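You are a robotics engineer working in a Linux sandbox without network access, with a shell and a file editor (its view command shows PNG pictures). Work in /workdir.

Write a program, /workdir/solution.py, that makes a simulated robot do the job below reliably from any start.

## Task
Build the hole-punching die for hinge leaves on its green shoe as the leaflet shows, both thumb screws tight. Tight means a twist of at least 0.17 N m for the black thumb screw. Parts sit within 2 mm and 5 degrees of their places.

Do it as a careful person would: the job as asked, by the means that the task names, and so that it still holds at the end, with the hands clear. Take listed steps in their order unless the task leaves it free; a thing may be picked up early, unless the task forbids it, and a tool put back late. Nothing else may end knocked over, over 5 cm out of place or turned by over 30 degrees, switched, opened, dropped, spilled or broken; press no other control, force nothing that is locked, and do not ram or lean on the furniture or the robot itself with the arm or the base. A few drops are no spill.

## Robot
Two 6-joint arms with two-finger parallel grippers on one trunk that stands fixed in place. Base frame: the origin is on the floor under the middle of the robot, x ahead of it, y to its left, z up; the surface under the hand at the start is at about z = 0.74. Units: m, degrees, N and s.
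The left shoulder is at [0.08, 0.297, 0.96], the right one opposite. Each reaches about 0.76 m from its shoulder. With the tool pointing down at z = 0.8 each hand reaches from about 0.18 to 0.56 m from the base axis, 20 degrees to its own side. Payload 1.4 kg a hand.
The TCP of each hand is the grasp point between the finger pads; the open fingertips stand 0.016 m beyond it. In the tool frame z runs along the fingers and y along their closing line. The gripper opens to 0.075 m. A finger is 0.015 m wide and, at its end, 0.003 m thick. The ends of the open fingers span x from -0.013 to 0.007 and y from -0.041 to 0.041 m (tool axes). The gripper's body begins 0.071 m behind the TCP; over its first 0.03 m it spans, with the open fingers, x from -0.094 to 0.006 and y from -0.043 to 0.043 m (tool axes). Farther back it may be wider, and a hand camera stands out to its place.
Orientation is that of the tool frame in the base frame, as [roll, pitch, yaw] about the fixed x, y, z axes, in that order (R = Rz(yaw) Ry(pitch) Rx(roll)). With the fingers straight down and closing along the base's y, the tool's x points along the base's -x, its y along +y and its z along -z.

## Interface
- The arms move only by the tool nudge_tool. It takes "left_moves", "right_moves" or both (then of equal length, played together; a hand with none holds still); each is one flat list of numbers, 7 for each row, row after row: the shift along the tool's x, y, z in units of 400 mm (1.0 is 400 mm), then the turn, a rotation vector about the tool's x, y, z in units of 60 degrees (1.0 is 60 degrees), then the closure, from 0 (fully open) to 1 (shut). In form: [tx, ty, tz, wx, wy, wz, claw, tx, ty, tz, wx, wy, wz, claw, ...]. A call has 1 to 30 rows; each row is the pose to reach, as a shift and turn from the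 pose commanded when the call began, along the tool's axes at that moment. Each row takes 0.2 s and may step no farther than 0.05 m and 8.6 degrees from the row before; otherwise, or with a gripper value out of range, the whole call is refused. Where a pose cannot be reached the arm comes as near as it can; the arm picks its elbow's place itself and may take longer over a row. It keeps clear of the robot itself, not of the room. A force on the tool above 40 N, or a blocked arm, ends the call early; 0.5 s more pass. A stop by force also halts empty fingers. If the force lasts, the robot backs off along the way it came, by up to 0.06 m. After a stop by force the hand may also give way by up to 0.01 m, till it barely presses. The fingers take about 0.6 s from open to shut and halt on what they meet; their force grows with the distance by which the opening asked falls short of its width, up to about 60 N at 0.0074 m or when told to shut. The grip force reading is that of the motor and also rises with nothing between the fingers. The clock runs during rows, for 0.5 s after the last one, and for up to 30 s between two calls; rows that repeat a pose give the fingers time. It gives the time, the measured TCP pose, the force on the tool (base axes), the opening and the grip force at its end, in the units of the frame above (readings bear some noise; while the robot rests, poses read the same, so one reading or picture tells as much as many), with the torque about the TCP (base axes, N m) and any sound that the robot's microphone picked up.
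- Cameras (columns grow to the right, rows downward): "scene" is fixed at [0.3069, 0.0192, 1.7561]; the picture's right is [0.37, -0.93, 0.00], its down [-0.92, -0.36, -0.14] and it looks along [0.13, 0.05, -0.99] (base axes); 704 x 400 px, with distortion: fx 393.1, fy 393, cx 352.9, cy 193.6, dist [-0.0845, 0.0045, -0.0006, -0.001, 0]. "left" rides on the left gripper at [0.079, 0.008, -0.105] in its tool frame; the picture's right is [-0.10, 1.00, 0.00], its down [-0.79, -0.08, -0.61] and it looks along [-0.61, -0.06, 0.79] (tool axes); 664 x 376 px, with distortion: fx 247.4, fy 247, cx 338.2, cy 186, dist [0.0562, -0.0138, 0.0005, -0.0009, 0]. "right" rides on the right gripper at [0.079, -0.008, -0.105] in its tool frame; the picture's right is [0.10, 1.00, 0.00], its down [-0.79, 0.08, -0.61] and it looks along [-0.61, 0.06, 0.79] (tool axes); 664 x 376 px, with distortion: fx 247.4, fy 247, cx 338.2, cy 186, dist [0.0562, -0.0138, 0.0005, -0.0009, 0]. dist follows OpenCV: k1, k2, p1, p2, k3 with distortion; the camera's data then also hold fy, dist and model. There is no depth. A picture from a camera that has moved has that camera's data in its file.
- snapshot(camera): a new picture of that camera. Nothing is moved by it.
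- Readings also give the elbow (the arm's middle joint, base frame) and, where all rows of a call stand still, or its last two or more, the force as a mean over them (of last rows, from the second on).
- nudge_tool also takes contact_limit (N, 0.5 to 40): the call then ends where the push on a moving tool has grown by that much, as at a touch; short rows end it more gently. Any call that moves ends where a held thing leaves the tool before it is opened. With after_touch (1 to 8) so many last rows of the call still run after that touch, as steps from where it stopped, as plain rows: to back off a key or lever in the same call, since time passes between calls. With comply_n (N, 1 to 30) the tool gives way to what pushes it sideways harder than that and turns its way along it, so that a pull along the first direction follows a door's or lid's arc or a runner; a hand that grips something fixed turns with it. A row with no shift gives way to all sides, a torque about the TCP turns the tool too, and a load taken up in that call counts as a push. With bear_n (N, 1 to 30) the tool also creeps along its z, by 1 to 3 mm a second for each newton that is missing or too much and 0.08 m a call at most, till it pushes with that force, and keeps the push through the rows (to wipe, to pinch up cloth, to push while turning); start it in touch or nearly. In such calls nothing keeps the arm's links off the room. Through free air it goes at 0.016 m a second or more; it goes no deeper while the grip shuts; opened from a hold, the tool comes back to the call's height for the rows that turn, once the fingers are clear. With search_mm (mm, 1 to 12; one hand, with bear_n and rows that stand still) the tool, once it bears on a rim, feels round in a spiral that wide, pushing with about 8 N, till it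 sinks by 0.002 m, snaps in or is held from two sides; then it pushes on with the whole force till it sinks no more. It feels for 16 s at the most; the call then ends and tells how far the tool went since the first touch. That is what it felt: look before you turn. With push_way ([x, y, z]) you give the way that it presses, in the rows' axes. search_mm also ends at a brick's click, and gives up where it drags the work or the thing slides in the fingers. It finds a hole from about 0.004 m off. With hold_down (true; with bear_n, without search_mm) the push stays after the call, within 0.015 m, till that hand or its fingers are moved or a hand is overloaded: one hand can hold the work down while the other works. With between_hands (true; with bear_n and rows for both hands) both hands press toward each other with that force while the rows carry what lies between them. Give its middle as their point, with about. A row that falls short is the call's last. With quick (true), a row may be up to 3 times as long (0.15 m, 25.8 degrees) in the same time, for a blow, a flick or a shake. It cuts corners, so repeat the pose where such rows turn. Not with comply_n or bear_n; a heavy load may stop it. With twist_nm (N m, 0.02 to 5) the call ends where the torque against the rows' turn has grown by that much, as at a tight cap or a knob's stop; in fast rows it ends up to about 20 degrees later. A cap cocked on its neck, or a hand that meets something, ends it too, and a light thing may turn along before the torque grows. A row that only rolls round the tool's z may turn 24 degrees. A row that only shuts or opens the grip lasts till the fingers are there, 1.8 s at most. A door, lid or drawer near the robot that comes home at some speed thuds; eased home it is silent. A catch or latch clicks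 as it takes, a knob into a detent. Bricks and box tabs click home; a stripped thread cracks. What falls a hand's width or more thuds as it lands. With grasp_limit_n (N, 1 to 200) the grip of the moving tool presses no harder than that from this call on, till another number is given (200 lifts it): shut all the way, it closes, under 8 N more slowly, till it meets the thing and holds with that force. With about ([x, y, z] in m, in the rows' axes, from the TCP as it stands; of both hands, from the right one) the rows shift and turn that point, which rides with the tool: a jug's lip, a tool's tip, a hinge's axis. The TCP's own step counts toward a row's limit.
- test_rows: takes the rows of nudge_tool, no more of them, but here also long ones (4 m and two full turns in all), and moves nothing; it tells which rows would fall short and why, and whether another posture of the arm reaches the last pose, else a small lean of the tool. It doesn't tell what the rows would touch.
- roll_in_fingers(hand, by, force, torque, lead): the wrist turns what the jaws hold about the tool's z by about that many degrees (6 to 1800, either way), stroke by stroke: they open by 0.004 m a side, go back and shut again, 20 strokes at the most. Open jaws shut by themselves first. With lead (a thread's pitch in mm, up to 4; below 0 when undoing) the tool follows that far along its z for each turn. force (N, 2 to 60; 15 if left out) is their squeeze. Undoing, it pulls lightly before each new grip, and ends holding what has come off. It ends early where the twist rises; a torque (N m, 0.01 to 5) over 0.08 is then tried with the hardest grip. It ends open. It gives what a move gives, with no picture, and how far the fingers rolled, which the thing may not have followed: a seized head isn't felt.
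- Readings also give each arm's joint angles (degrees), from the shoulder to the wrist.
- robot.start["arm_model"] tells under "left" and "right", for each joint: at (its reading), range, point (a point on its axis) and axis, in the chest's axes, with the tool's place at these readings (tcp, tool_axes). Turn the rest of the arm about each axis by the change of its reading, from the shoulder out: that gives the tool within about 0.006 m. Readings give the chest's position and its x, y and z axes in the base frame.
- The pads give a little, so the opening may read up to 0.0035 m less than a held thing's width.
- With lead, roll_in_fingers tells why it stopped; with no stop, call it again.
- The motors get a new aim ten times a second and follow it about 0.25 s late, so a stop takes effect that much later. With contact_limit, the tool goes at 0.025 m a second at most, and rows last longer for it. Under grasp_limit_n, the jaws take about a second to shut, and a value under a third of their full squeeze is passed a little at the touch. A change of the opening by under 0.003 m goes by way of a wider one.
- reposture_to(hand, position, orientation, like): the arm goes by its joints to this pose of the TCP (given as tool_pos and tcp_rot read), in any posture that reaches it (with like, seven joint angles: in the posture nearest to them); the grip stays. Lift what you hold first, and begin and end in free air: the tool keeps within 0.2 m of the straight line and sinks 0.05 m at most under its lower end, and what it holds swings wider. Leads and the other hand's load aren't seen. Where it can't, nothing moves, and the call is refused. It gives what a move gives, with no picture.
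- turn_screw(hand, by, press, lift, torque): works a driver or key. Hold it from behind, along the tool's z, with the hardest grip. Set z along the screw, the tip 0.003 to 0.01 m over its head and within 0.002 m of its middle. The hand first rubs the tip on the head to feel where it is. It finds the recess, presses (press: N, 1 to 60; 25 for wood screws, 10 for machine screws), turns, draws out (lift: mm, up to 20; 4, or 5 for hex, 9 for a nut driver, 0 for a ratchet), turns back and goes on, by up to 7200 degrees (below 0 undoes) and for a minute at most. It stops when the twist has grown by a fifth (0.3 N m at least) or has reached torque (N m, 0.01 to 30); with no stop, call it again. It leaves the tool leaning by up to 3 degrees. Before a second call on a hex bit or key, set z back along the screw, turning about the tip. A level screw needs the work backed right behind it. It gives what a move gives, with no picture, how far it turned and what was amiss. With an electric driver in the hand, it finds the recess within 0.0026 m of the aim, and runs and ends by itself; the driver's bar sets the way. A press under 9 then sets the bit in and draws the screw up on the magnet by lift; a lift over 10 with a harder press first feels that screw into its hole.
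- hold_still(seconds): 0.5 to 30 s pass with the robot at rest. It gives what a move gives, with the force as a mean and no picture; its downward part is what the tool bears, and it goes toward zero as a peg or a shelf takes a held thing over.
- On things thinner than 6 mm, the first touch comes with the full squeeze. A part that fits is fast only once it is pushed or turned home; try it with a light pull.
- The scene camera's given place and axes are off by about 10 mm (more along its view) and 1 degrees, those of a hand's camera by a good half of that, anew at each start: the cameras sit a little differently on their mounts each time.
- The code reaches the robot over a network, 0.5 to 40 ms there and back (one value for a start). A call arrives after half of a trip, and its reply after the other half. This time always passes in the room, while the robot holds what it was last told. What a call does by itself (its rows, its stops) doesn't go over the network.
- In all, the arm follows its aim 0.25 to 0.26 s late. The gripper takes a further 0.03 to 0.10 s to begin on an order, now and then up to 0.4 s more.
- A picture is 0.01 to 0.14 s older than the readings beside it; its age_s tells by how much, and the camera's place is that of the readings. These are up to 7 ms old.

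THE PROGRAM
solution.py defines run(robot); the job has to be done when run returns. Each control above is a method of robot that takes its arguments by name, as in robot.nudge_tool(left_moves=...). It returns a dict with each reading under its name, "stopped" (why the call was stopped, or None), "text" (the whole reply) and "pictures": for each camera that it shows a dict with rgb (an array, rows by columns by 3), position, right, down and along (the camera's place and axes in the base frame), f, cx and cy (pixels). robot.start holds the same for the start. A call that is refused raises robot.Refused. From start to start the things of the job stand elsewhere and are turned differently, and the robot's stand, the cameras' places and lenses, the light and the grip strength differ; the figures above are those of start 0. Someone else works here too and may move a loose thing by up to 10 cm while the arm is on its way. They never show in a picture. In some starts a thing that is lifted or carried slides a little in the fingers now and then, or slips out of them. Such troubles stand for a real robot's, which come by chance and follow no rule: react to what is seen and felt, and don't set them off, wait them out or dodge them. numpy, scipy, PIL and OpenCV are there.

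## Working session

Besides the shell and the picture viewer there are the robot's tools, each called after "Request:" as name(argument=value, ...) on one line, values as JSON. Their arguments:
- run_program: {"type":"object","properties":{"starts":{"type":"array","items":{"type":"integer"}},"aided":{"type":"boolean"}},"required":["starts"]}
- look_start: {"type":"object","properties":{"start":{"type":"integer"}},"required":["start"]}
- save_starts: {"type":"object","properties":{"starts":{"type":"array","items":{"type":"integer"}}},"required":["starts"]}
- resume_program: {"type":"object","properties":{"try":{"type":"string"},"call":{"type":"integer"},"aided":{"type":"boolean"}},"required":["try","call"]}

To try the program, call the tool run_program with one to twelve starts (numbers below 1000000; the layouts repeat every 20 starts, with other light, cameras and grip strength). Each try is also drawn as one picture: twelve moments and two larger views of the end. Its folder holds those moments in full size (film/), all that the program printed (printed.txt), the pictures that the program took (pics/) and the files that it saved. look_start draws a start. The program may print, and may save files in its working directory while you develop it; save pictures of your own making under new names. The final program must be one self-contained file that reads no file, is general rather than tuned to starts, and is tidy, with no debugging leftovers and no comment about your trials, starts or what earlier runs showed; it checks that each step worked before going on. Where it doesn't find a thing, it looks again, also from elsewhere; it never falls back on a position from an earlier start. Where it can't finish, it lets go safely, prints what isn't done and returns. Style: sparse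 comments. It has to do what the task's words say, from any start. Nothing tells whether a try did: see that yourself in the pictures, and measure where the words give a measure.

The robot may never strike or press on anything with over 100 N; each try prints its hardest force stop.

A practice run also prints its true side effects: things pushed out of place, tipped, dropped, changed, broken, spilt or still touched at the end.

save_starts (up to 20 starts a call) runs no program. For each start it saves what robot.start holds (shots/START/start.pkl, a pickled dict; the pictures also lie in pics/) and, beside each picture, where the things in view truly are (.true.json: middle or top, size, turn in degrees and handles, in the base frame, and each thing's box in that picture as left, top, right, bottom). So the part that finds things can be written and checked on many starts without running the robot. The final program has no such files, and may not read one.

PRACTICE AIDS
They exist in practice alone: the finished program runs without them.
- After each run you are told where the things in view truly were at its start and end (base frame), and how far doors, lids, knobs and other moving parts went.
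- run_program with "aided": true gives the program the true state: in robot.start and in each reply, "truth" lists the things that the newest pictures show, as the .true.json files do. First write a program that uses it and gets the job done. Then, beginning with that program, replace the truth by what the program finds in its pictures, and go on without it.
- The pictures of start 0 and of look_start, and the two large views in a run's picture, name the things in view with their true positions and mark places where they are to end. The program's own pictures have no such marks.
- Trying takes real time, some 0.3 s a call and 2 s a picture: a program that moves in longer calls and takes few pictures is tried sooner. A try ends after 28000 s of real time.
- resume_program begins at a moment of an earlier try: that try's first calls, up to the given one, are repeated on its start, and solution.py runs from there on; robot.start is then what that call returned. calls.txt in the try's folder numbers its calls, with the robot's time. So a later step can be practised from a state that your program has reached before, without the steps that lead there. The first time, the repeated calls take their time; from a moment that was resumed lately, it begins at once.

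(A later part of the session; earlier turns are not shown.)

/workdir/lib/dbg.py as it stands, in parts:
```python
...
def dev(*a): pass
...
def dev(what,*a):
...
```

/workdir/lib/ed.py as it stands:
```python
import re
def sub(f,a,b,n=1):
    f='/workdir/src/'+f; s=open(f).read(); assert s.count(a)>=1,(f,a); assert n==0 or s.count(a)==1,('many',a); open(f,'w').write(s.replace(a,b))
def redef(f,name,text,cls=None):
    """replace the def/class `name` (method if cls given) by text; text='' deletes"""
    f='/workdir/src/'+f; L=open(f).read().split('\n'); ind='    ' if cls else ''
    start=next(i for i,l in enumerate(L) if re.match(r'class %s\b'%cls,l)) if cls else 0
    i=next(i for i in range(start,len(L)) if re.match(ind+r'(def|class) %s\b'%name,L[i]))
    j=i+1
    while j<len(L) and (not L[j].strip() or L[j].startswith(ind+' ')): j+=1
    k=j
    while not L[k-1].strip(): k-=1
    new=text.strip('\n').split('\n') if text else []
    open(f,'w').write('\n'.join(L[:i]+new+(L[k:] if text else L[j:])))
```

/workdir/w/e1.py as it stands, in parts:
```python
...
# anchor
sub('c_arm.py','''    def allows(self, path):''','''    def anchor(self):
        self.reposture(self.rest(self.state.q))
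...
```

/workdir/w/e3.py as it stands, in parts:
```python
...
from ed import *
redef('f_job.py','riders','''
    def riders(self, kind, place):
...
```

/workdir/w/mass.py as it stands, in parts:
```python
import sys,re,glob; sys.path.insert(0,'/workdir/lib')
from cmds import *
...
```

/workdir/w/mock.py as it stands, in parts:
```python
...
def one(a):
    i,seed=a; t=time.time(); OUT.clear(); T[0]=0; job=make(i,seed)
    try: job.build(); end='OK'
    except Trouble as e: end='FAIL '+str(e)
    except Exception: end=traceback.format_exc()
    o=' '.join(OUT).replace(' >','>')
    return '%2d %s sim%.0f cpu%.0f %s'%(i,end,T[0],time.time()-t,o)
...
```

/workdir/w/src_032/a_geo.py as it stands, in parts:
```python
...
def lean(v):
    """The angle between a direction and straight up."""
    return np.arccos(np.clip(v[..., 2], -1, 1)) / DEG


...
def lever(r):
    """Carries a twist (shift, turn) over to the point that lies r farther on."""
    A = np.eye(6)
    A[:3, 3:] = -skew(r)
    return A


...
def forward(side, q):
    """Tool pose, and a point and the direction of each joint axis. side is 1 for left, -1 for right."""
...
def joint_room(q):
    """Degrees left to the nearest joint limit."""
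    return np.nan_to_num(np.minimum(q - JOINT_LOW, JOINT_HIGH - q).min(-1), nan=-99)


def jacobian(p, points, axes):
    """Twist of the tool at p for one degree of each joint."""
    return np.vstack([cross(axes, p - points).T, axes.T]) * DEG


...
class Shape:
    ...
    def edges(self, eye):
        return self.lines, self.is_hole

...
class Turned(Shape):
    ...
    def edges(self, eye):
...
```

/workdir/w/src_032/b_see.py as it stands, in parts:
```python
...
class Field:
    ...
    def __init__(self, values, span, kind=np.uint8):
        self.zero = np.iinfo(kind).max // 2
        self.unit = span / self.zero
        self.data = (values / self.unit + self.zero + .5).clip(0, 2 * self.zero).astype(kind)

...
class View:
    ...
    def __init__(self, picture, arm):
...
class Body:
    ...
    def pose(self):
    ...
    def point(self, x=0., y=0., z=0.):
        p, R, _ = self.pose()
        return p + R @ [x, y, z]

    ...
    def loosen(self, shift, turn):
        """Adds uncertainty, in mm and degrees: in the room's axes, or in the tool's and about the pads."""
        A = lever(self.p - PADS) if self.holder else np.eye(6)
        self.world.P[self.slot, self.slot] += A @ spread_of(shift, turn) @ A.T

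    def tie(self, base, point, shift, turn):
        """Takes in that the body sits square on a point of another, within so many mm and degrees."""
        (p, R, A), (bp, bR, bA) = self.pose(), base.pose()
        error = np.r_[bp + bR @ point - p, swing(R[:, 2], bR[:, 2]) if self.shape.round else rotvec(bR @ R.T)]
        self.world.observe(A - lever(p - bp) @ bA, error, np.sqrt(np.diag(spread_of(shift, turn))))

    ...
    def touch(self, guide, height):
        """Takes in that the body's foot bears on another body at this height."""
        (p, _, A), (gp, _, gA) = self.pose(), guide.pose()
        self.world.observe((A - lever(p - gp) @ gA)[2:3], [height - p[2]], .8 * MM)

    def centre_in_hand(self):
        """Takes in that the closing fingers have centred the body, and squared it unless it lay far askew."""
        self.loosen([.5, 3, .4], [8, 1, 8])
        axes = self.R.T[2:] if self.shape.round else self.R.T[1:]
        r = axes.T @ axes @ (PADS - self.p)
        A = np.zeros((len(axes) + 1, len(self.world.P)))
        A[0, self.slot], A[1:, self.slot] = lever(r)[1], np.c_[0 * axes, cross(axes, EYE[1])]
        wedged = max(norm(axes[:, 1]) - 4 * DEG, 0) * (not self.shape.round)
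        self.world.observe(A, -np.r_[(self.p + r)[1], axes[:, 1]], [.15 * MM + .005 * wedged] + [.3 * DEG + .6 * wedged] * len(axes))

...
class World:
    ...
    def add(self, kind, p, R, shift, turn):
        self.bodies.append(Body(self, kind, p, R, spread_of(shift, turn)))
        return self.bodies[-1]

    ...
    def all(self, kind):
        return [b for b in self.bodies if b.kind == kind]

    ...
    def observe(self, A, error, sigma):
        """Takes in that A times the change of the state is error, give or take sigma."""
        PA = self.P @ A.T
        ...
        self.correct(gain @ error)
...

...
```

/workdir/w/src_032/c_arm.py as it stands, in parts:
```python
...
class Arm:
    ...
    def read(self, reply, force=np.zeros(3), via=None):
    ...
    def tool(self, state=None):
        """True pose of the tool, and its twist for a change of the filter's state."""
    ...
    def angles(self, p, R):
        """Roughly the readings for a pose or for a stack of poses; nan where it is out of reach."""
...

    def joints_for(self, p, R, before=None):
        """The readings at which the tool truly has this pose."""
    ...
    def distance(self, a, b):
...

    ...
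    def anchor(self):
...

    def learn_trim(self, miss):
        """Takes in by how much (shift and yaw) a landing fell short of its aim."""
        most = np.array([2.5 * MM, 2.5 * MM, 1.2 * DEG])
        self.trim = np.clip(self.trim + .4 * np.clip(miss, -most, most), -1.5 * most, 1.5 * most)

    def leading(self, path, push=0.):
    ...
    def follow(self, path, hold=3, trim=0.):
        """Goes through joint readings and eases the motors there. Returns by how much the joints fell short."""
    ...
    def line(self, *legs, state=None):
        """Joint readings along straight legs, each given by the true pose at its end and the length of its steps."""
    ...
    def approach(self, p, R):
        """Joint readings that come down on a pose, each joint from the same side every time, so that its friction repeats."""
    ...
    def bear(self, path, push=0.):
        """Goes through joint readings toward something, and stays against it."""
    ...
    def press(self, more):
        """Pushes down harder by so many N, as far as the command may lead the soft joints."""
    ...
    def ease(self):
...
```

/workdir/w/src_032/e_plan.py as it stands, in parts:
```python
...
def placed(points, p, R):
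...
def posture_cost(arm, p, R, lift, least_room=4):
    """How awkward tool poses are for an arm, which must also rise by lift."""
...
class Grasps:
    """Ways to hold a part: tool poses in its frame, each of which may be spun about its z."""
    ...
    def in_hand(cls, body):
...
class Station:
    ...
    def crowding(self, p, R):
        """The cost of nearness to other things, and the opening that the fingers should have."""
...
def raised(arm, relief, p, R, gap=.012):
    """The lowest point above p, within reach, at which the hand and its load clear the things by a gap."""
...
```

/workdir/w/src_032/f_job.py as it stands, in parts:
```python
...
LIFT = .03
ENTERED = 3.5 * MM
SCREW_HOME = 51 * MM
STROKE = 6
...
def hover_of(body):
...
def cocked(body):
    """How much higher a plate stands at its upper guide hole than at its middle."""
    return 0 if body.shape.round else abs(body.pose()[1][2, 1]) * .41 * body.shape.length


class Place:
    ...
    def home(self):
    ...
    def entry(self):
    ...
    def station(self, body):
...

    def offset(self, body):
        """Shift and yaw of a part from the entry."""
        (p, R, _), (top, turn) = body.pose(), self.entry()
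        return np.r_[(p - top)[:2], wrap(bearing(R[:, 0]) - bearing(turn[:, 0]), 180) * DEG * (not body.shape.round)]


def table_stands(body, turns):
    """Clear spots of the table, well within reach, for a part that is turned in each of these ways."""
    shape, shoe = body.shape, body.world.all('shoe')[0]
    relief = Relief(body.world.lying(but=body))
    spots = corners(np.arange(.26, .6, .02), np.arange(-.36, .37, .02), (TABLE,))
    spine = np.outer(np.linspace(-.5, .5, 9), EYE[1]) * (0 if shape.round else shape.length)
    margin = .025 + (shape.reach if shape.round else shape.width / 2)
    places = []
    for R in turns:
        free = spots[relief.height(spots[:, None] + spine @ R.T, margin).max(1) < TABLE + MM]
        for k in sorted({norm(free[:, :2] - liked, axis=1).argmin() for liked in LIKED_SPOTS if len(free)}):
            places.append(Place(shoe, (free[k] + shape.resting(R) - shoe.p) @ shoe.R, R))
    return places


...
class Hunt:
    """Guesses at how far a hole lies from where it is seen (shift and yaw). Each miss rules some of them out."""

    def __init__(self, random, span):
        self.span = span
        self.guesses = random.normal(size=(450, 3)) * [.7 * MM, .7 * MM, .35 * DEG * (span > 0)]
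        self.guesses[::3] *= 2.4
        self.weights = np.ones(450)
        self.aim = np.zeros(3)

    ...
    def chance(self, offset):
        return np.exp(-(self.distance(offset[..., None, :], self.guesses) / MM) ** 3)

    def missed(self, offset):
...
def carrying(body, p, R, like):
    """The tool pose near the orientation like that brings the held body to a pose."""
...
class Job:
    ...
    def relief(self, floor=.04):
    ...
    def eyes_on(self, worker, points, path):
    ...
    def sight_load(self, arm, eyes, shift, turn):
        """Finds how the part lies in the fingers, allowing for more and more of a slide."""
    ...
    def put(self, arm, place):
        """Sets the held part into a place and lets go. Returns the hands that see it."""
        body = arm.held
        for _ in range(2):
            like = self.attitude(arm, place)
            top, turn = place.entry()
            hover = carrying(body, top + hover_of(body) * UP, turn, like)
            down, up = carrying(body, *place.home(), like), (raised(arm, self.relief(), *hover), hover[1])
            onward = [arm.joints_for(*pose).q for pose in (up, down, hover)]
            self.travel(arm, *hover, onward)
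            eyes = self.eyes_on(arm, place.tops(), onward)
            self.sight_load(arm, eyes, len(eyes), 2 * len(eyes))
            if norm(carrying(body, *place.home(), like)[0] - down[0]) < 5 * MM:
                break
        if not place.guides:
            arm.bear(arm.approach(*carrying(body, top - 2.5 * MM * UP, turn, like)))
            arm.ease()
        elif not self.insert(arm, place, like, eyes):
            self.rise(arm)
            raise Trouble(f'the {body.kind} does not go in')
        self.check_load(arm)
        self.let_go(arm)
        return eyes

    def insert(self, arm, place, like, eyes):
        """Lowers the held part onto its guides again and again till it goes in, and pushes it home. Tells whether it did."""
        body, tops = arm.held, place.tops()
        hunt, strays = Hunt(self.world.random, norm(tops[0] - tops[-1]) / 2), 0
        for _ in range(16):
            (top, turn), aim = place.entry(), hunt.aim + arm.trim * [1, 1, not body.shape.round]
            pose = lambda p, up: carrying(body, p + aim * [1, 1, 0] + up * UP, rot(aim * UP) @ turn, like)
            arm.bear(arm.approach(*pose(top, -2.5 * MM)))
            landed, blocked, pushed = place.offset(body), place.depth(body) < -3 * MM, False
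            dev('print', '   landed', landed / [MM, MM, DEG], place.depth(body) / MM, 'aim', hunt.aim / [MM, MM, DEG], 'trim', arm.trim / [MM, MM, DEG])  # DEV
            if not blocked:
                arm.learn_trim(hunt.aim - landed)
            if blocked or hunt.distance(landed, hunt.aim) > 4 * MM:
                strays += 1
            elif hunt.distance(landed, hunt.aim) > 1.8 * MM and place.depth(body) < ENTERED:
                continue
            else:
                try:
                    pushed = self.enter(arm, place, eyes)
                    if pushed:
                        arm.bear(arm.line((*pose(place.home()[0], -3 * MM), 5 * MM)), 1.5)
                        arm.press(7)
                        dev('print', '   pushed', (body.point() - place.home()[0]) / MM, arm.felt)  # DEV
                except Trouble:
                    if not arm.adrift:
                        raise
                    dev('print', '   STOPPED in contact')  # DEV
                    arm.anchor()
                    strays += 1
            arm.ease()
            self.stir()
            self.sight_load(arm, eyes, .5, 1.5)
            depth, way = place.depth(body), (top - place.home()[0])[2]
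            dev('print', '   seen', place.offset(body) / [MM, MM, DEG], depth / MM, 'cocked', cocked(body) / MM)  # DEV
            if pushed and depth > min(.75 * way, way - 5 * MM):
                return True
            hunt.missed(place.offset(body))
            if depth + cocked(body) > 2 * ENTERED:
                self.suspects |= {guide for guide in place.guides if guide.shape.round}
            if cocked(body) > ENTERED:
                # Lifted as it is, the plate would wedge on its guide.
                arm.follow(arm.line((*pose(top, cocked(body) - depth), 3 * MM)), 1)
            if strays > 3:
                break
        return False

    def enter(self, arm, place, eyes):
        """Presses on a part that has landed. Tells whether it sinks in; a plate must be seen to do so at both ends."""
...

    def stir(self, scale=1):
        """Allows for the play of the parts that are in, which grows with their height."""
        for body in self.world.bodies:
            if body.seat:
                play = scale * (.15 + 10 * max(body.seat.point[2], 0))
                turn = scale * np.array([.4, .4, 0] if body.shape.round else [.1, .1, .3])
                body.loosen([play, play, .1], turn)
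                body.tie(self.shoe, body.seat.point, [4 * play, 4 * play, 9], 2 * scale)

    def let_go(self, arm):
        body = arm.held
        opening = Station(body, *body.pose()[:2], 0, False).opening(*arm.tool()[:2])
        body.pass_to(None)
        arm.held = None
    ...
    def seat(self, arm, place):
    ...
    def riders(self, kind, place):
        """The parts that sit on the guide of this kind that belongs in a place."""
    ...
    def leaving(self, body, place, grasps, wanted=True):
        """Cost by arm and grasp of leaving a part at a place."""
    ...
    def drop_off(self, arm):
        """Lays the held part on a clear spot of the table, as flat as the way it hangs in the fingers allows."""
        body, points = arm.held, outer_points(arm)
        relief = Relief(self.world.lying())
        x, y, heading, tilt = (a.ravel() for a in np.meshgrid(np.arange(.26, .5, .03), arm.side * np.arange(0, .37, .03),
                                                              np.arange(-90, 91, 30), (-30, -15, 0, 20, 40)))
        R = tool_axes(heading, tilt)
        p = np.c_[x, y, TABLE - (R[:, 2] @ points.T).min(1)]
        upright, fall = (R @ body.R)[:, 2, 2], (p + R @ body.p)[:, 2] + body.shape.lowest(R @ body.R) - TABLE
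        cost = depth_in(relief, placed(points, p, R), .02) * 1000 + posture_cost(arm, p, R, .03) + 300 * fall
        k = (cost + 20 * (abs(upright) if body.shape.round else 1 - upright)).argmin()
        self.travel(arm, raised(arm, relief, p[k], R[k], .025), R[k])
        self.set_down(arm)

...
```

```bash
cd /workdir; cat > w/e33.py <<'EOF'
import sys; sys.path.insert(0,'/workdir/lib')
from ed import *
# arm
redef('c_arm.py','sway','''
    def shoulder_twist(self, q):
        p, _, points, axes = forward(self.side, q)
        return jacobian(p, points, axes)[:, 1]

    def dip(self, depth):
        """Lowers the tool by the shoulder alone; the other joints stay stuck where they are."""
        step = np.eye(6)[1] * depth / -self.shoulder_twist(self.state.q)[2]
        self.bear([self.state.q + step * t for t in (.4, .7, 1)])
''','Arm')
redef('c_arm.py','learn_trim','''
    def learn_trim(self, miss):
        """Takes in by how much a landing fell short of its aim."""
        self.trim = np.clip(self.trim + .4 * np.clip(miss, -2.5 * MM, 2.5 * MM), -3.75 * MM, 3.75 * MM)
''','Arm')
# estimate
sub('b_see.py','''    def centre_in_hand(self):''','''    def pierce(self, plate, y):
        """Takes in that the body's axis runs through a hole of a plate."""
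        (p, R, A), (bp, _, bA) = self.pose(), plate.pose()
        hole = plate.point(0, y, plate.shape.height / 2)
        r = R[:, 2] * ((hole - p) @ R[:, 2])
        self.world.observe((lever(r) @ A - lever(hole - bp) @ bA)[:2], (hole - p - r)[:2], .4 * MM)

    def centre_in_hand(self):''')
# job
sub('f_job.py','''ENTERED = 3.5 * MM
''','''POISE = .01
ENTERED = 3.5 * MM
''')
sub('f_job.py','''    return 0 if body.shape.round else abs(body.pose()[1][2, 1]) * .41 * body.shape.length''','''    return abs(body.pose()[1][2, 1]) * .41 * body.shape.length''')
sub('f_job.py','''    def offset(self, body):
''','''    def aimed(self, body, aim, like, depth=None):
        """The tool pose that brings a part, off by aim, to a depth under the entry, or else a little beyond its home."""
        (p, R), depth = (self.home(), 3 * MM) if depth is None else (self.entry(), depth)
        return carrying(body, p + aim * [1, 1, 0] - depth * UP, rot(aim * UP) @ R, like)

    def offset(self, body):
''')
sub('f_job.py','''def table_stands(body, turns):''','''def on_table(world, X):
    """Whether points lie among the fixtures, and so well away from the table's edges."""
    points = np.vstack([placed(b.shape.points, b.p, b.R) for b in world.bodies if b.kind in FIXTURES])
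    return (np.minimum(X - points.min(0), points.max(0) - X)[..., :2] > [0, .03]).all(-1)


def table_stands(body, turns):''')
sub('f_job.py','''    spine = np.outer(np.linspace(-.5, .5, 9)''','''    spots = spots[on_table(body.world, spots)]
    spine = np.outer(np.linspace(-.5, .5, 9)''')
sub('f_job.py','''        k = (cost + 20 * (abs(upright)''','''        cost += NO_WAY * ~on_table(self.world, p + R @ (body.p + body.R @ body.shape.centre))
        k = (cost + 20 * (abs(upright)''')
sub('f_job.py','''    def __init__(self, random, span):
        self.span = span
''','''    def __init__(self, random, capture, span=0.):
        self.capture, self.span = capture, span
''')
sub('f_job.py','''self.guesses) / MM) ** 3)''','''self.guesses) / self.capture) ** 3)''')
redef('f_job.py','rise','''
    def rise(self, arm, gap=.012):
        p, R, _ = arm.tool()
        arm.follow(arm.line((raised(arm, self.relief(), p, R, gap), R, .012)), 2)
''','Job')
sub('f_job.py','''            eyes = self.eyes_on(arm, place.tops(), onward)
''','''            eyes = self.eyes_on(arm, place.tops(), onward)
            self.stir()
''')
sub('f_job.py','''        elif not self.insert(arm, place, like, eyes):''','''        elif not (self.insert if body.shape.round else self.thread)(arm, place, like, eyes):''')
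redef('f_job.py','enter','','Job')
redef('f_job.py','insert','''
    def insert(self, arm, place, like, eyes):
        """Lowers the held round part onto its guide again and again till it goes in. Tells whether it did."""
        body, hunt, strays, pushes = arm.held, Hunt(self.world.random, MM), 0, 0
        for _ in range(16):
            aim = hunt.aim + arm.trim
            arm.bear(arm.approach(*place.aimed(body, aim, like, 2.5 * MM)))
            landed, blocked, pushed = place.offset(body), place.depth(body) < -3 * MM, False
            dev('print', '   landed', landed / [MM, MM, DEG], place.depth(body) / MM, 'aim', hunt.aim / [MM, MM, DEG], 'trim', arm.trim / [MM, MM, DEG])  # DEV
            if not blocked:
                arm.learn_trim(hunt.aim - landed)
            if blocked or hunt.distance(landed, hunt.aim) > 4 * MM:
                strays += 1
            elif hunt.distance(landed, hunt.aim) > 1.8 * MM and place.depth(body) < ENTERED:
                continue
            else:
                pushed = self.push_home(arm, place, aim, like, eyes)
                pushes += pushed
            # A part that jams time after time is held askew, and slides home once it is let go.
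            if self.is_down(arm, place, eyes, .75 if pushes < 3 else .4) and pushed:
                return True
            hunt.missed(place.offset(body))
            if place.depth(body) > 2 * ENTERED and place.guides[0].shape.round:
                self.suspects.add(place.guides[0])
            if strays > 3 or pushes > 5:
                break
        return False

    def thread(self, arm, place, like, eyes):
        """Dips the held plate onto its two guides again and again till both enter. Tells whether they did."""
        body, tops = arm.held, place.tops()
        hunt = Hunt(self.world.random, 1.7 * MM, norm(tops[0] - tops[1]) / 2)
        for _ in range(8):
            offset = self.poise(arm, place, hunt, like)
            for depth in (5 * MM, 9 * MM):
                if place.depth(body) < 0:
                    arm.dip(depth - place.depth(body))
            dev('print', '   landed', place.offset(body) / [MM, MM, DEG], place.depth(body) / MM, 'aim', hunt.aim / [MM, MM, DEG])  # DEV
            pushed = self.push_home(arm, place, hunt.aim, like, eyes)
            if not pushed:
                arm.ease()
            elif self.is_down(arm, place, eyes, .75):
                return True
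            if pushed or cocked(body) > 5 * MM:
                self.suspects |= set(place.guides)
            level = place.aimed(body, hunt.aim, like, place.depth(body) - cocked(body))
            if cocked(body) > ENTERED and joint_room(arm.angles(*level)) > 2:
                # Lifted as it is, the plate might wedge on its guide.
                arm.follow(arm.line((*level, 3 * MM)), 1)
            hunt.missed(offset)
            self.rise(arm, hover_of(body))
            self.stir()
            self.sight_load(arm, eyes, 1, 3)
        return False

    def poise(self, arm, place, hunt, like):
        """Brings a plate to rest over its guides, anew till a dip would land it on its aim. Returns where it would land."""
        body, trim = arm.held, np.zeros(6)
        p, R = place.aimed(body, hunt.aim, like, 0)
        twist = arm.shoulder_twist(arm.joints_for(p, R).q)
        back = twist * POISE / twist[2]
        for gain, slack in ((.8, .6), (.6, .7), (.4, .8), (.3, 1), (.3, 1.3), (.3, 1.6), (.3, 2)):
            trim = trim + gain * arm.follow(arm.approach(p + back[:3], rot(back[3:]) @ R), 2, trim).clip(-.6, .6)
            slope = lever(body.point() - arm.tool()[0]) @ twist
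            offset = place.offset(body) + slope[[0, 1, 5]] * place.depth(body) / slope[2]
            dev('print', '   poised', (offset - hunt.aim) / [MM, MM, DEG], place.depth(body) / MM, 'cocked', cocked(body) / MM, 'trim', trim, 'tops', ((place.tops() - self.shoe.p) @ self.shoe.R / MM)[:, :2].ravel())  # DEV
            if hunt.distance(offset, hunt.aim) < slack * MM:
                break
        return offset

    def push_home(self, arm, place, aim, like, eyes):
        """Pushes a part that has landed home, if it enters. Tells whether it was pushed."""
        try:
            if not (self.peg_enters(arm, place) if arm.held.shape.round else self.plate_enters(arm, place, eyes)):
                return False
            arm.bear(arm.line((*place.aimed(arm.held, aim, like), 5 * MM)), 1.5)
            arm.press(7)
            dev('print', '   pushed', (arm.held.point() - place.home()[0]) / MM, arm.felt)  # DEV
        except Trouble:
            if not arm.adrift:
                raise
            dev('print', '   STOPPED in contact')  # DEV
            arm.anchor()
        return True

    def peg_enters(self, arm, place):
        body = arm.held
        arm.press(4)
        dev('print', '   pressed', place.offset(body) / [MM, MM, DEG], place.depth(body) / MM, arm.felt)  # DEV
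        if abs(place.depth(body)) < 2.5 * MM:
            body.touch(place.guides[0], place.entry()[0][2] - .4 * MM)
        return place.depth(body) > ENTERED

    def plate_enters(self, arm, place, eyes):
        """Presses lightly, as a plate turns in the fingers if only one end goes in. Both ends must be seen to sink."""
        body = arm.held
        for pressed in range(4):
            if pressed:
                arm.press(1.5)
                dev('print', '   pressed', place.offset(body) / [MM, MM, DEG], place.depth(body) / MM, arm.felt)  # DEV
            if place.depth(body) > ENTERED:
                self.stir()
                self.sight_load(arm, eyes, .5, 3)
                dev('print', '   ends', place.depth(body) / MM, cocked(body) / MM)  # DEV
                if place.depth(body) - 1.2 * cocked(body) > 1.8 * MM:
                    return True
                if cocked(body) > ENTERED:
                    break
        return False

    def is_down(self, arm, place, eyes, share):
        """Eases off and looks whether the held part has gone this share of its way, or nearly all of it."""
        arm.ease()
        self.stir()
        self.sight_load(arm, eyes, .5, 1.5)
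        way = (place.entry()[0] - place.home()[0])[2]
        dev('print', '   seen', place.offset(arm.held) / [MM, MM, DEG], place.depth(arm.held) / MM)  # DEV
        return place.depth(arm.held) > min(share * way, way - 5 * MM)
''','Job')
redef('f_job.py','stir','''
    def stir(self, scale=1):
        """Allows for the play of the parts that are in. A dowel or pillar leans with the plates on it, or else rights itself."""
        plates = {body: [b for b in self.riders(body.kind, body.seat) if not b.shape.round] for body in self.world.bodies if body.seat}
        for body in plates:
            play, wobbly = scale * (.15 + 10 * max(body.seat.point[2], 0)), body.seat.point[2] < 0
            turn = np.array([3, 3, 0] if wobbly else [.4, .4, 0] if body.shape.round else [.1, .1, .3])
            body.loosen([play, play, .1], scale * turn)
            body.tie(self.shoe, body.seat.point, [4 * play, 4 * play, 9], scale * (.9 if wobbly and not plates[body] else 2))
        for body in plates:
            for plate in plates[body]:
                body.pierce(plate, body.seat.point[1])
''','Job')
EOF
python w/e33.py; grep -n "sway\|self.enter\|cocked(" src/*.py; cat w/mock.py; cat lib/build.py
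```

```text
src/f_job.py:34:def cocked(body):
src/f_job.py:528:            if pushed or cocked(body) > 5 * MM:
src/f_job.py:530:            level = place.aimed(body, hunt.aim, like, place.depth(body) - cocked(body))
src/f_job.py:531:            if cocked(body) > ENTERED and joint_room(arm.angles(*level)) > 2:
src/f_job.py:550:            dev('print', '   poised', (offset - hunt.aim) / [MM, MM, DEG], place.depth(body) / MM, 'cocked', cocked(body) / MM, 'trim', trim, 'tops', ((place.tops() - self.shoe.p) @ self.shoe.R / MM)[:, :2].ravel())  # DEV
src/f_job.py:588:                dev('print', '   ends', place.depth(body) / MM, cocked(body) / MM)  # DEV
src/f_job.py:589:                if place.depth(body) - 1.2 * cocked(body) > 1.8 * MM:
src/f_job.py:591:                if cocked(body) > ENTERED:
# kinematic mock of the robot: checks the planner on all layouts
import sys; sys.path.insert(0,'/workdir/w')
from map import *
import dbg
class Rb:
    start=pickle.load(open('/workdir/shots/0/start.pkl','rb'))
    class Refused(Exception): pass
OUT=[]; T=[0]; VERB=[False]
def mdev(what,*a):
    if what=='print' and VERB[0]: print('%4.0f'%T[0],' '.join(map(fmt,a)))
    if what!='print': return
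    if a[0]=='TAKE': OUT.append('%s%s:%.0f'%(a[1].kind[:2]+'P'*('plate' in a[1].kind),'LR'[a[3]],a[5]))
    if a[0]==' PUT cost': OUT.append('>%.0f'%a[1] if a[2] is True else '>stand(%.2f,%.2f)'%tuple(a[2][:2]))
    if a[0]=='TROUBLE': OUT.append('!'+str(a[1])+str(a[2]))
    if a[0]=='SWING': OUT.append('swing%s:%d/%.0f'%('LR'[a[1]],a[3],a[2]))
M.dev=mdev
def send(s,commands,force=np.zeros(3),via=None,**o):
    T[0]+=.2*len(commands)+.5
    if joint_room(np.array(commands)).min()<-2: s.adrift=True; raise Trouble('the arm fell short')
    if o.get('check',True):
        rel=Relief(s.world.lying(),cell=2*MM) if len(commands)>8 else None
        if rel is not None:
            pts=np.vstack([HAND_POINTS]); d=max(depth_in(rel,placed(pts,*s.tool(State(q,np.zeros(6),0,np.zeros(3)))[:2]),0) for q in commands[::2])
            if d>0: OUT.append('HIT%.0f'%(d/MM))
    s.command=commands[-1]; s.state=State(commands[-1],s.lag_at(commands[-1],via),s.state.opening,s.weight()); s.twist=.5*(s.claw>.99)
Arm.send=send; Arm.rest=lambda s,q,way=None:q; Arm.give=lambda s,q,f:0*q; Arm.learn_lead=lambda *a:None; Arm.allows=lambda *a:True; Arm.spans=lambda *a:True
def rep(s,q): send(s,[q]); s.adrift=False
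Arm.reposture=rep
def grip(s,opening,force=0):
    s.set_opening(opening); s.state.opening=opening or .012; T[0]+=1.5
Arm.grip=grip
Job.look=lambda *a:1
rng=np.random.default_rng(0)
def sight_load(s,arm,eyes,shift,turn):
    b=arm.held; arm.state.opening=b.shape.width
    if shift==1:
        b.R=rot(np.zeros(3))@b.R
        if not b.shape.round:
            if abs(b.R[1,0])>np.cos(6*DEG): pass
        r=turned(1,rng.normal()*2); b.p=PADS+r@(b.p-PADS)+rng.normal(size=3)*[MM,0,.7*MM]; b.R=r@b.R
Job.sight_load=sight_load
def insert(s,arm,place,like,eyes):
    arm.bear(arm.approach(*carrying(arm.held,*place.entry(),like))); arm.bear(arm.line((*carrying(arm.held,*place.home(),like),.005))); T[0]+=8; return True
Job.insert=insert
def sight_screw(s,arm,screw): screw.p[2]=s.shoe.p[2]+SCREW_HOME
Job.sight_screw=sight_screw; Job.stir=lambda *a:None; Job.review=lambda *a:None;  Job.has_dropped_in=lambda *a:False
Body.tie=lambda *a:None
oldput=Job.put
def put(s,arm,place):
    b=arm.held; e=oldput(s,arm,place); p,R=place.home(); b.p=p
    b.R=R if b.shape.round or b.R[:,1]@R[:,1]>0 else R@yawed(180)
    if b.shape.round and abs(R[2,2])<.7: b.p,b.R=(x[0] for x in b.shape.laid(Relief([]),(b.middle()+rng.normal(size=3)*.003)[None],bearing(R[None,:,2])+rng.normal()*8))
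    return e
def centre(s):
    for sc in s.world.all('screw'):
        for a in rng.uniform(0,360,2):
            try: s.nudge(sc,yawed(a)[:,0])
            except Trouble as e: OUT.append('!nudge%.0f'%a)
    s.centred=True
Job.centre=centre
Job.put=put; Job.settle=lambda *a:None
def lose(s,b):
    OUT.append('dropped%.0f'%lean(b.R[:,2]))
    if b.shape.round: b.p,b.R=(x[0] for x in b.shape.laid(Relief([]),b.middle()[None],bearing(b.R[None,:,2])))
    return Trouble('lost')
Job.lose=lose
def seek(s,*a):
    if s.traces and len(s.world.all('bush'))<3: s.world.add('bush',[.56,-.14,TABLE],EYE,.5,.5)
    s.traces.clear()
Job.seek=seek
def make(i,seed=0):
    global rng; rng=np.random.default_rng(seed)
    job=Job(Rb); w=job.world; L=layout(i); w.random=np.random.default_rng(seed)
    pil=min([t['centre'] for t in L if t['name']=='guide pillar'],key=lambda c:c[1]); sh=np.array([pil[0]-.03,pil[1]-.295,.762])
    fs=[f for f in sorted(glob.glob('/workdir/w/worlds/*.pkl')) if int(f.split('start')[1][:-4])%20==i]
    found=[b for f in fs for b in pickle.load(open(f,'rb'))]
    job.shoe=w.add('shoe',sh,EYE,.01,.01); w.add('rack',sh+[-.0195,.282,.001],EYE,.01,.01); w.add('tray',sh+[-.01,-.27,-.004],EYE,.01,.01)
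    lf=[b for b in found if b[0]=='leaflet']; w.add(*(lf[0] if lf else ('leaflet',sh+[.215,0,-.022],EYE)),.01,.01)
    for t in L:
        k=NAMES[t['name']]; c=np.array(t['centre']); S=SHAPES[k]
        near=[b for b in found if b[0]==k and norm(b[1]+b[2]@S.centre-c)<.012]
        R=yawed(t['yaw']+90) if 'plate' in k else EYE
        if t['tilt']>2:
            if near: R=rot(unit(swing(UP,near[0][2][:,2]))*t['tilt']*DEG)@R
            else:
                rel=Relief(w.bodies[:3],cell=MM); Rs=[rot(np.r_[np.cos(a),np.sin(a),0]*t['tilt']*DEG)@R for a in np.arange(0,360,5)*DEG]
                R=min(Rs,key=lambda R:depth_in(rel,(S.lines[:,:3]-S.centre)@R.T+c,0))
        w.add(k,c-R@S.centre,R,.5,.5)
    s0=w.all('screw')[0].p; o=[b for b in found if b[0]=='screw' and norm(b[1]-s0)>.02]
    if o: w.add('screw',o[0][1]*[1,1,0]+UP*(TABLE if abs(o[0][1][2]-TABLE)<.003 else o[0][1][2]),EYE,.5,.5)
    else:
        G=corners(np.arange(.25,.6,.01),np.arange(-.4,.4,.01),(TABLE,)); G=G[Relief(w.bodies).height(G,.04)<TABLE+MM]; w.add('screw',G[rng.integers(len(G))],EYE,.5,.5)
    for k in os.environ.get('LAY','').split():
        b=w.all(k)[0]; G=corners(np.arange(.25,.62,.01),np.arange(-.4,.4,.01),(TABLE,)); rel=Relief([x for x in w.bodies if x is not b])
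        G=G[(rel.height(G,b.shape.reach+.01)<TABLE+MM)]; b.p,b.R=(x[0] for x in b.shape.laid(rel,G[rng.integers(len(G))][None],rng.uniform(0,360,1)))
    for k in os.environ.get('FLIP','').split():
        b=w.all(k)[0]; G=corners(np.arange(.25,.6,.01),np.arange(-.4,.4,.01),(TABLE,)); rel=Relief([x for x in w.bodies if x is not b])
        G=G[(rel.height(G,b.shape.reach+.01)<TABLE+MM)]; b.p,b.R=G[rng.integers(len(G))]+b.shape.height*UP,turned(1,180)
    for a in job.arms:
        a.errors[OFFSET]=rng.normal(size=6)*[1,1,1.3,1.8,1.5,1.5]; a.errors[BASE]=rng.normal(size=6)*.003; a.errors[PLAY]=0
        a.reposture(a.joints_for(*mirrored(a,PARK)).q)
    job.survey=lambda:None
    return job
def one(a):
    i,seed=a; t=time.time(); OUT.clear(); T[0]=0; job=make(i,seed)
    try: job.build(); end='OK'
    except Trouble as e: end='FAIL '+str(e)
    except Exception: end=traceback.format_exc()
    o=' '.join(OUT).replace(' >','>')
    return '%2d %s sim%.0f cpu%.0f %s'%(i,end,T[0],time.time()-t,o)
if __name__=='__main__':
    seed=int(os.environ.get('SEED',0)); A=[(int(x),seed) for x in sys.argv[1:]] or [(i,seed) for i in range(20)]
    if len(A)==1: VERB[0]=bool(os.environ.get('V')); print(one(A[0]))
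    else:
        with multiprocessing.Pool(2) as P:
            for o in P.imap(one,A): print(o,flush=True)
import glob,os
def text(): return ''.join(open(f).read() for f in sorted(glob.glob('/workdir/src/[a-z]_*.py')))
def load():
    import types,sys
    m=types.ModuleType('main'); sys.modules['main']=m
    for f in sorted(glob.glob('/workdir/src/[a-z]_*.py')): exec(compile(open(f).read(),f,'exec'),m.__dict__)
    return m
```

```bash
cd /workdir; python - <<'EOF'
import sys; sys.path.insert(0,'/workdir/lib')
from ed import *
sub('f_job.py','- 1.2 * cocked(body) > 1.8 * MM','- 1.2 * cocked(body) > 2.4 * MM')
s=open('w/mock.py').read()
s=s.replace("Job.insert=insert\n","").replace("Job.stir=lambda *a:None; ","")
s=s.replace("Job.sight_load=sight_load\n","Job.sight_load=sight_load\nArm.felt=np.zeros(3)\ndef press(s,more):\n    p,R,_=s.tool(); s.bear(s.line((p-.003*UP,R,.01)))\nArm.press=press\n")
s=s.replace("    if shift==1:\n","    if shift==1 and turn==3 and not getattr(b,'slid',0):\n        b.slid=1\n")
open('w/mock.py','w').write(s)
EOF
V=1 timeout 300 python w/mock.py 0 | grep -v "look\|lower" | sed -n '1,75p' | cut -c1-190
```

```text
   1 TAKE dowel [0.535 0.225 0.748] lean 0.0 arm 0 cost 1.04 0.18 tilt 15.00
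  10    grip 12.00
  12  PUT cost 0.23 True foot [ 7.1  0.  34.2] axis [16.8  0. ] sd [16.3  0.2  9.9]
  23    landed [-0.0  0.0 -0.0] 2.51 aim [ 0.0  0.0  0.0] trim [ 0.0  0.0  0.0]
  24    pressed [-0.1  0.0 -0.0] 5.52 [-0.2 -0.3 -0.5]
  26    pushed [-0.1  0.0 -6.0] [-0.2 -0.3 -0.5]
  28    seen [-0.1  0.0 -0.0] 23.02
  31    left at [ 0.0  0.0  0.0] 0.00
  31 TAKE dowel [0.535 0.27  0.748] lean 0.0 arm 0 cost 1.60 0.41 tilt 22.50
  39    grip 12.00
  41  PUT cost 0.50 True foot [ 9.5 -0.  33.9] axis [21.6 -0. ] sd [16.9  0.2  8.3]
  56    landed [-0.0  0.0 -0.0] 2.51 aim [ 0.0  0.0  0.0] trim [ 0.0 -0.0  0.0]
  57    pressed [-0.1  0.0 -0.0] 5.53 [-0.2 -0.3 -0.5]
  59    pushed [-0.1  0.0 -6.0] [-0.2 -0.3 -0.5]
  61    seen [-0.1  0.0 -0.0] 23.03
  64    left at [ 0.0  0.0  0.0] 0.00
  64 TAKE die plate [ 0.416 -0.271  0.758] lean 0.0 arm 1 cost 9.46 1.38 tilt 22.50
  72    grip 12.00
  74  PUT cost 2.23 True foot [-0.1 -0.  21.2] axis [22.2 -0. ] sd [8.7 0.2 7.1]
  90    poised [-0.0 -0.0 -0.0] -10.08 cocked 0.53 trim [ 0.0  0.0  0.0  0.0  0.0  0.0] tops [  0.0 -46.0  -0.0  46.0]
  91    landed [-1.3 -0.7  0.0] 5.39 aim [ 0.0  0.0  0.0]
  91    ends 5.39 0.21
  94    pushed [-0.1 -0.1 -6.0] [-0.5  0.0 -0.6]
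  95    seen [-0.1 -0.1 -0.0] 25.04
  98    left at [ 0.0  0.0  0.0] 0.00
  98 TAKE bush [0.325 0.253 0.74 ] lean 0.0 arm 0 cost 3.16 0.18 tilt 15.00
 111    grip 12.00
 113  PUT cost 0.76 True foot [ 6.6 -0.  28.2] axis [13.7 -0. ] sd [16.   0.2  5.1]
 126    landed [-0.0  0.0 -0.0] 2.51 aim [ 0.0  0.0  0.0] trim [ 0.0 -0.0  0.0]
 127    pressed [-0.0  0.0 -0.0] 5.51 [-0.2 -0.3 -0.5]
 130    pushed [-0.0  0.0 -6.0] [-0.2 -0.3 -0.5]
 131    seen [-0.0  0.0 -0.0] 16.01
 134    left at [ 0.0 -0.0 -0.0] 0.00
 134 TAKE bush [0.606 0.023 0.74 ] lean 0.0 arm 0 cost 4.85 1.15 tilt 37.50
 143    grip 12.00
 145  PUT cost 1.05 True foot [12.8  0.  25.7] axis [35.  0.] sd [18.8  0.2  8.6]
 155    landed [-0.0  0.0 -0.0] 2.52 aim [ 0.0  0.0  0.0] trim [ 0.0 -0.0  0.0]
 156    pressed [-0.1  0.0 -0.0] 5.54 [-0.2 -0.3 -0.5]
 159    pushed [-0.1  0.0 -6.0] [-0.2 -0.3 -0.5]
 160    seen [-0.1  0.0 -0.0] 16.05
 163    left at [ 0.0  0.0  0.0] 0.00
 163 TAKE bush [0.666 0.104 0.74 ] lean 0.0 arm 0 cost 5.89 2.22 tilt 37.50
 172    grip 12.00
 174  PUT cost 1.21 True foot [11.8  0.  25.9] axis [38.  0.] sd [19.   0.2  9.3]
 190    landed [-0.0  0.0 -0.0] 2.53 aim [ 0.0  0.0  0.0] trim [ 0.0 -0.0  0.0]
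 191    pressed [-0.0  0.0 -0.0] 5.55 [-0.2 -0.3 -0.5]
 194    pushed [-0.0  0.0 -6.1] [-0.2 -0.3 -0.5]
 195    seen [-0.0  0.0 -0.0] 16.05
 198    left at [ 0.0  0.0  0.0] 0.00
 198 TAKE pillar [0.535 0.38  0.748] lean 0.0 arm 0 cost 0.78 0.18 tilt 15.00
 212    grip 12.00
 214  PUT cost 0.28 True foot [25.7 -0.  83.1] axis [18.6 -0. ] sd [16.4  0.4  9.9]
 227    landed [-0.0  0.0 -0.0] 2.51 aim [ 0.0  0.0  0.0] trim [ 0.0 -0.0  0.0]
 228    pressed [-0.1  0.0 -0.0] 5.52 [-0.2 -0.3 -0.5]
 230    pushed [-0.1  0.0 -6.0] [-0.2 -0.3 -0.5]
 232    seen [-0.1  0.0 -0.0] 23.02
 235    left at [ 0.0  0.0  0.0] 0.00
 235 TAKE pillar [0.535 0.32  0.748] lean 0.0 arm 0 cost 2.06 0.74 tilt 30.00
 243    grip 12.00
 245  PUT cost 0.96 True foot [39.6  0.  77.6] axis [30.  0.] sd [18.1  0.4  7.4]
 260    landed [-0.0  0.0 -0.0] 2.52 aim [ 0.0  0.0  0.0] trim [ 0.0 -0.0  0.0]
 261    pressed [-0.1  0.1 -0.0] 5.54 [-0.2 -0.3 -0.5]
 264    pushed [-0.1  0.1 -6.0] [-0.2 -0.3 -0.5]
 265    seen [-0.1  0.1 -0.0] 23.04
 268    left at [ 0.0  0.0  0.0] 0.00
 268 TAKE spring [0.327 0.079 0.74 ] lean 0.0 arm 0 cost 0.81 0.18 tilt 15.00
 277    grip 12.00
 279  PUT cost 0.21 True foot [ 8.8 -0.  39.7] axis [15.9 -0. ] sd [15.4  0.2  6.5]
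 290    landed [ 0.0 -0.0  0.0] 2.50 aim [ 0.0  0.0  0.0] trim [ 0.0 -0.0  0.0]
 291    pressed [-0.0  0.0  0.0] 5.51 [-0.2 -0.3 -0.5]
 296    pushed [-0.0  0.0 -6.0] [-0.2 -0.3 -0.5]
 297    seen [-0.0  0.0  0.0] 81.02
 301    left at [ 0.0  0.0  0.0] 0.00
 301 TAKE spring [0.594 0.181 0.74 ] lean 0.0 arm 0 cost 2.09 0.74 tilt 30.00
 309    grip 12.00
```

```bash
cd /workdir; timeout 500 python w/mock.py 1 4 7 17 18 13 | cut -c1-600; FLIP=screw timeout 200 python w/mock.py 4 0 | cut -c1-700
```

```text
 1 OK sim742 cpu18 doL:1>0 doL:1>0 diPR:12>2 buL:4>0 buL:5>1 buL:6>0 piL:1>0 piL:1>0 spL:1>0 spL:2>1 puPR:8>2 puL:4>0 puL:5>1 puL:22>stand(0.40,0.12) puL:9>4 toPL:3>1 scL:2>0 scL:5>2 swingL:12/7 swingL:12/8
 4 OK sim724 cpu14 doL:3>1 doL:5>2 diPR:6>3 buR:3>0 buR:5>1 buR:11>2 piL:2>1 piL:6>3 spR:2>1 spR:1>2 puPR:5>3 puR:4>0 puL:6>2 puL:7>2 toPR:5>3 scR:3>1 scL:6>3 swingR:12/8 swingR:12/9
 7 OK sim761 cpu18 doL:1>0 doL:1>0 diPR:6>1 buL:3>0 buL:3>0 buR:3>0 piL:1>0 piL:1>1 spL:1>0 spL:2>1 puPR:4>1 puL:4>0 puL:4>1 puL:4>0 toPR:28>stand(0.36,-0.24) toPR:3>1 scL:2>1 scL:3>4 swingR:12/8 swingL:12/7
17 OK sim745 cpu17 doL:1>0 doL:1>0 diPR:12>2 buL:3>0 buL:3>1 buR:4>1 piL:1>0 piL:1>0 spL:1>0 spL:1>0 puPR:7>2 puL:5>1 puL:5>1 puL:8>2 toPR:34>stand(0.40,0.04) toPL:3>1 scL:2>0 scL:3>0 swingL:12/7 swingL:12/8
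18 OK sim749 cpu19 doL:1>0 doL:1>1 diPR:3>0 buL:3>0 buL:3>0 buL:3>1 piL:1>0 piL:2>1 spL:1>0 spR:1>0 puPR:3>0 puL:4>0 puL:4>1 puL:25>stand(0.30,-0.16) puR:10>4 toPR:2>0 scL:2>0 scR:2>0 swingR:12/7 swingL:12/7
13 OK sim710 cpu15 doL:1>0 doL:1>0 diPR:4>1 buR:3>1 buR:4>1 buL:4>1 piL:0>0 piL:1>0 spL:1>0 spL:1>0 puPR:3>1 puL:3>0 puL:4>0 puL:5>1 toPR:2>1 scL:2>0 scL:3>0 swingL:12/7 swingR:12/7
 4 OK sim816 cpu20 doL:3>1 doL:5>2 diPR:6>2 buR:3>0 buR:5>1 buR:11>2 piL:2>1 piL:6>3 spR:2>1 spR:1>1000 !there is no place for the spring as it is held>1008 dropped28 spR:14>5 puPR:5>2 puR:4>1000 !there is no place for the punch as it is held>1008 dropped48 puL:7>5 puL:7>2 puR:11>4 toPR:5>2 scR:3>1 !it cannot be reached !it cannot be reached scL:253>1000 !there is no place for the screw as it is held>1008 dropped102 scL:9>3 swingR:12/8 swingR:12/9
 0 OK sim749 cpu19 doL:1>0 doL:2>1 diPR:9>1 buL:3>0 buL:5>1 buL:6>1 piL:1>0 piL:2>1 spL:1>0 spL:2>1 puPR:6>2 puL:4>0 puL:4>1 puL:4>0 toPR:4>2 scL:2>0 !it cannot be reached !it cannot be reached scL:253>1000 !there is no place for the screw as it is held>1008 dropped102 scL:9>2 swingR:12/8 swingL:12/8
```

```bash
cd /workdir; V=1 FLIP=screw timeout 200 python w/mock.py 4 | grep -A3 "TAKE spring\|TAKE punch \[" | cut -c1-200 | head -50
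```

```text
 268 TAKE spring [ 0.33  -0.185  0.74 ] lean 0.0 arm 1 cost 1.87 0.74 tilt 30.00
 279    lower [-0.0 -0.0 -0.0]
 280    grip 12.00
 282  PUT cost 0.80 True foot [15.1  0.  36.2] axis [31.4  0. ] sd [7.3 0.2 4.3]
--
 306 TAKE spring [0.372 0.045 0.74 ] lean 0.0 arm 1 cost 1.10 0.40 tilt 15.00
 312    lower [-0.0 -0.0 -0.0]
 314    grip 12.00
 316  PUT cost 1000.00 True foot [ 8.1 -0.  40.8] axis [12.7 -0. ] sd [5.5 0.2 8.5]
--
 329 TAKE spring [ 0.477 -0.043  0.751] lean 90.0 arm 1 cost 14.40 5.47 tilt 38.62
 337    lower [-0.0 -0.0 -0.0]
 338    grip 12.00
 340  PUT cost 5.45 True foot [-28.5   0.   38.1] axis [-52.5  -0. ] sd [8.2 0.3 4.8]
--
 408 TAKE punch [ 0.491 -0.093  0.74 ] lean 0.0 arm 1 cost 4.35 0.42 tilt 22.50
 421    lower [-0.0 -0.0 -0.0]
 423    grip 12.00
 425  PUT cost 1000.00 True foot [14.4 -0.  48.7] axis [18.1 -0. ] sd [5.  0.3 7.5]
--
 438 TAKE punch [0.413 0.227 0.74 ] lean 0.0 arm 0 cost 7.24 1.16 tilt 37.50
 446    lower [-0.0  0.0 -0.0]
 448    grip 12.00
 450  PUT cost 5.10 True foot [26.3  0.  42.2] axis [36.3  0. ] sd [14.6  0.3  4.8]
--
 477 TAKE punch [0.652 0.049 0.74 ] lean 0.0 arm 0 cost 6.87 1.65 tilt 45.00
 483    lower [-0.0  0.0 -0.0]
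 485    grip 12.00
 487  PUT cost 2.02 True foot [29.9 -0.  38.1] axis [46.9 -0. ] sd [18.2  0.3  7.6]
--
 505 TAKE punch [ 0.47  -0.078  0.743] lean 85.1 arm 1 cost 11.48 3.85 tilt 17.64
 518    lower [-0.0 -0.0 -0.0]
 520    grip 12.00
 522  PUT cost 3.72 True foot [36.8  0.  27.3] axis [67.5  0. ] sd [6.  0.3 6.9]
```

```bash
cd /workdir; cat > w/t1.py <<'EOF'
import os; os.environ['FLIP']='screw'
import sys; sys.path.insert(0,'/workdir/w')
from mock import *
old=Job.deliver
def deliver(s,arm,seat):
    b=arm.held; g=Grasps.in_hand(b); c=s.leaving(b,seat,g)
    if c.min()>=1000:
        st=seat.station(b); print(b.kind,c,st.p,st.R,st.lift,seat.tops())
        p,R=g.at(st.p+UP*.003,st.R); p,R=p[0],R[0]
        print(posture_cost(arm,p,R,st.lift,1).round(1)); print(st.crowding(p,R)[0].round(1))
        for x in s.world.bodies: print(x.kind,x.pose()[0].round(3),lean(x.pose()[1][:,2]).round(1))
        print(arm.errors[OFFSET],arm.errors[BASE]); sys.exit()
    return old(s,arm,seat)
Job.deliver=deliver
print(one((4,0)))
EOF
python w/t1.py
```

```text
spring [[1000.]
 [1000.]] [ 0.555 -0.147  0.762] [[1. 0. 0.]
 [0. 1. 0.]
 [0. 0. 1.]] 0.09500003065127759 [[ 0.555 -0.147  0.837]]
[1000. 1000. 1000. 1000. 1000. 1000. 1000. 1000. 1000. 1000. 1000. 1000. 1000. 1000. 1000. 1000. 1000. 1000. 1000. 1000. 1000. 1000. 1000. 1000. 1000. 1000. 1000. 1000.
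 1000. 1000. 1000. 1000. 1000. 1000. 1000. 1000. 1000. 1000. 1000. 1000. 1000. 1000. 1000. 1000. 1000. 1000. 1000. 1000. 1000. 1000. 1000. 1000. 1000. 1000. 1000. 1000.
 1000. 1000. 1000. 1000. 1000. 1000. 1000. 1000. 1000. 1000. 1000. 1000. 1000. 1000. 1000. 1000.]
[0. 0. 0. 0. 0. 0. 0. 0. 0. 0. 0. 0. 0. 0. 0. 0. 0. 0. 0. 0. 0. 0. 0. 0. 0. 0. 0. 0. 0. 0. 0. 0. 0. 0. 0. 0. 0. 0. 0. 0. 0. 0. 0. 0. 0. 0. 0. 0. 0. 0. 0. 0. 0. 0. 0. 0.
 0. 0. 0. 0. 0. 0. 0. 0. 0. 0. 0. 0. 0. 0. 0. 0.]
shoe [ 0.555 -0.075  0.762] 0.0
rack [0.536 0.207 0.763] 0.0
tray [ 0.545 -0.345  0.758] 0.0
leaflet [0.758 0.003 0.741] 0.6
pillar [ 0.555 -0.003  0.745] 0.0
dowel [ 0.555 -0.029  0.745] 0.0
spring [0.372 0.045 0.791] 2.3
pillar [ 0.555 -0.147  0.745] 0.0
dowel [ 0.555 -0.121  0.745] 0.0
spring [ 0.555 -0.003  0.762] 0.0
die plate [ 0.555 -0.075  0.762] 0.0
bush [ 0.555 -0.075  0.762] 0.0
punch [0.652 0.049 0.74 ] 0.0
bush [ 0.555 -0.101  0.762] 0.0
punch [0.413 0.227 0.74 ] 0.0
bush [ 0.555 -0.049  0.762] 0.0
punch [ 0.491 -0.093  0.74 ] 0.0
punch plate [ 0.537 -0.349  0.758] 0.0
top plate [ 0.429 -0.153  0.74 ] 0.0
screw [0.39  0.33  0.779] 180.0
screw [0.46  0.049 0.74 ] 0.0
[-0.219 -1.246 -0.953 -0.981 -0.475  0.618] [ 0.003 -0.     0.004 -0.002  0.001  0.003]
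```

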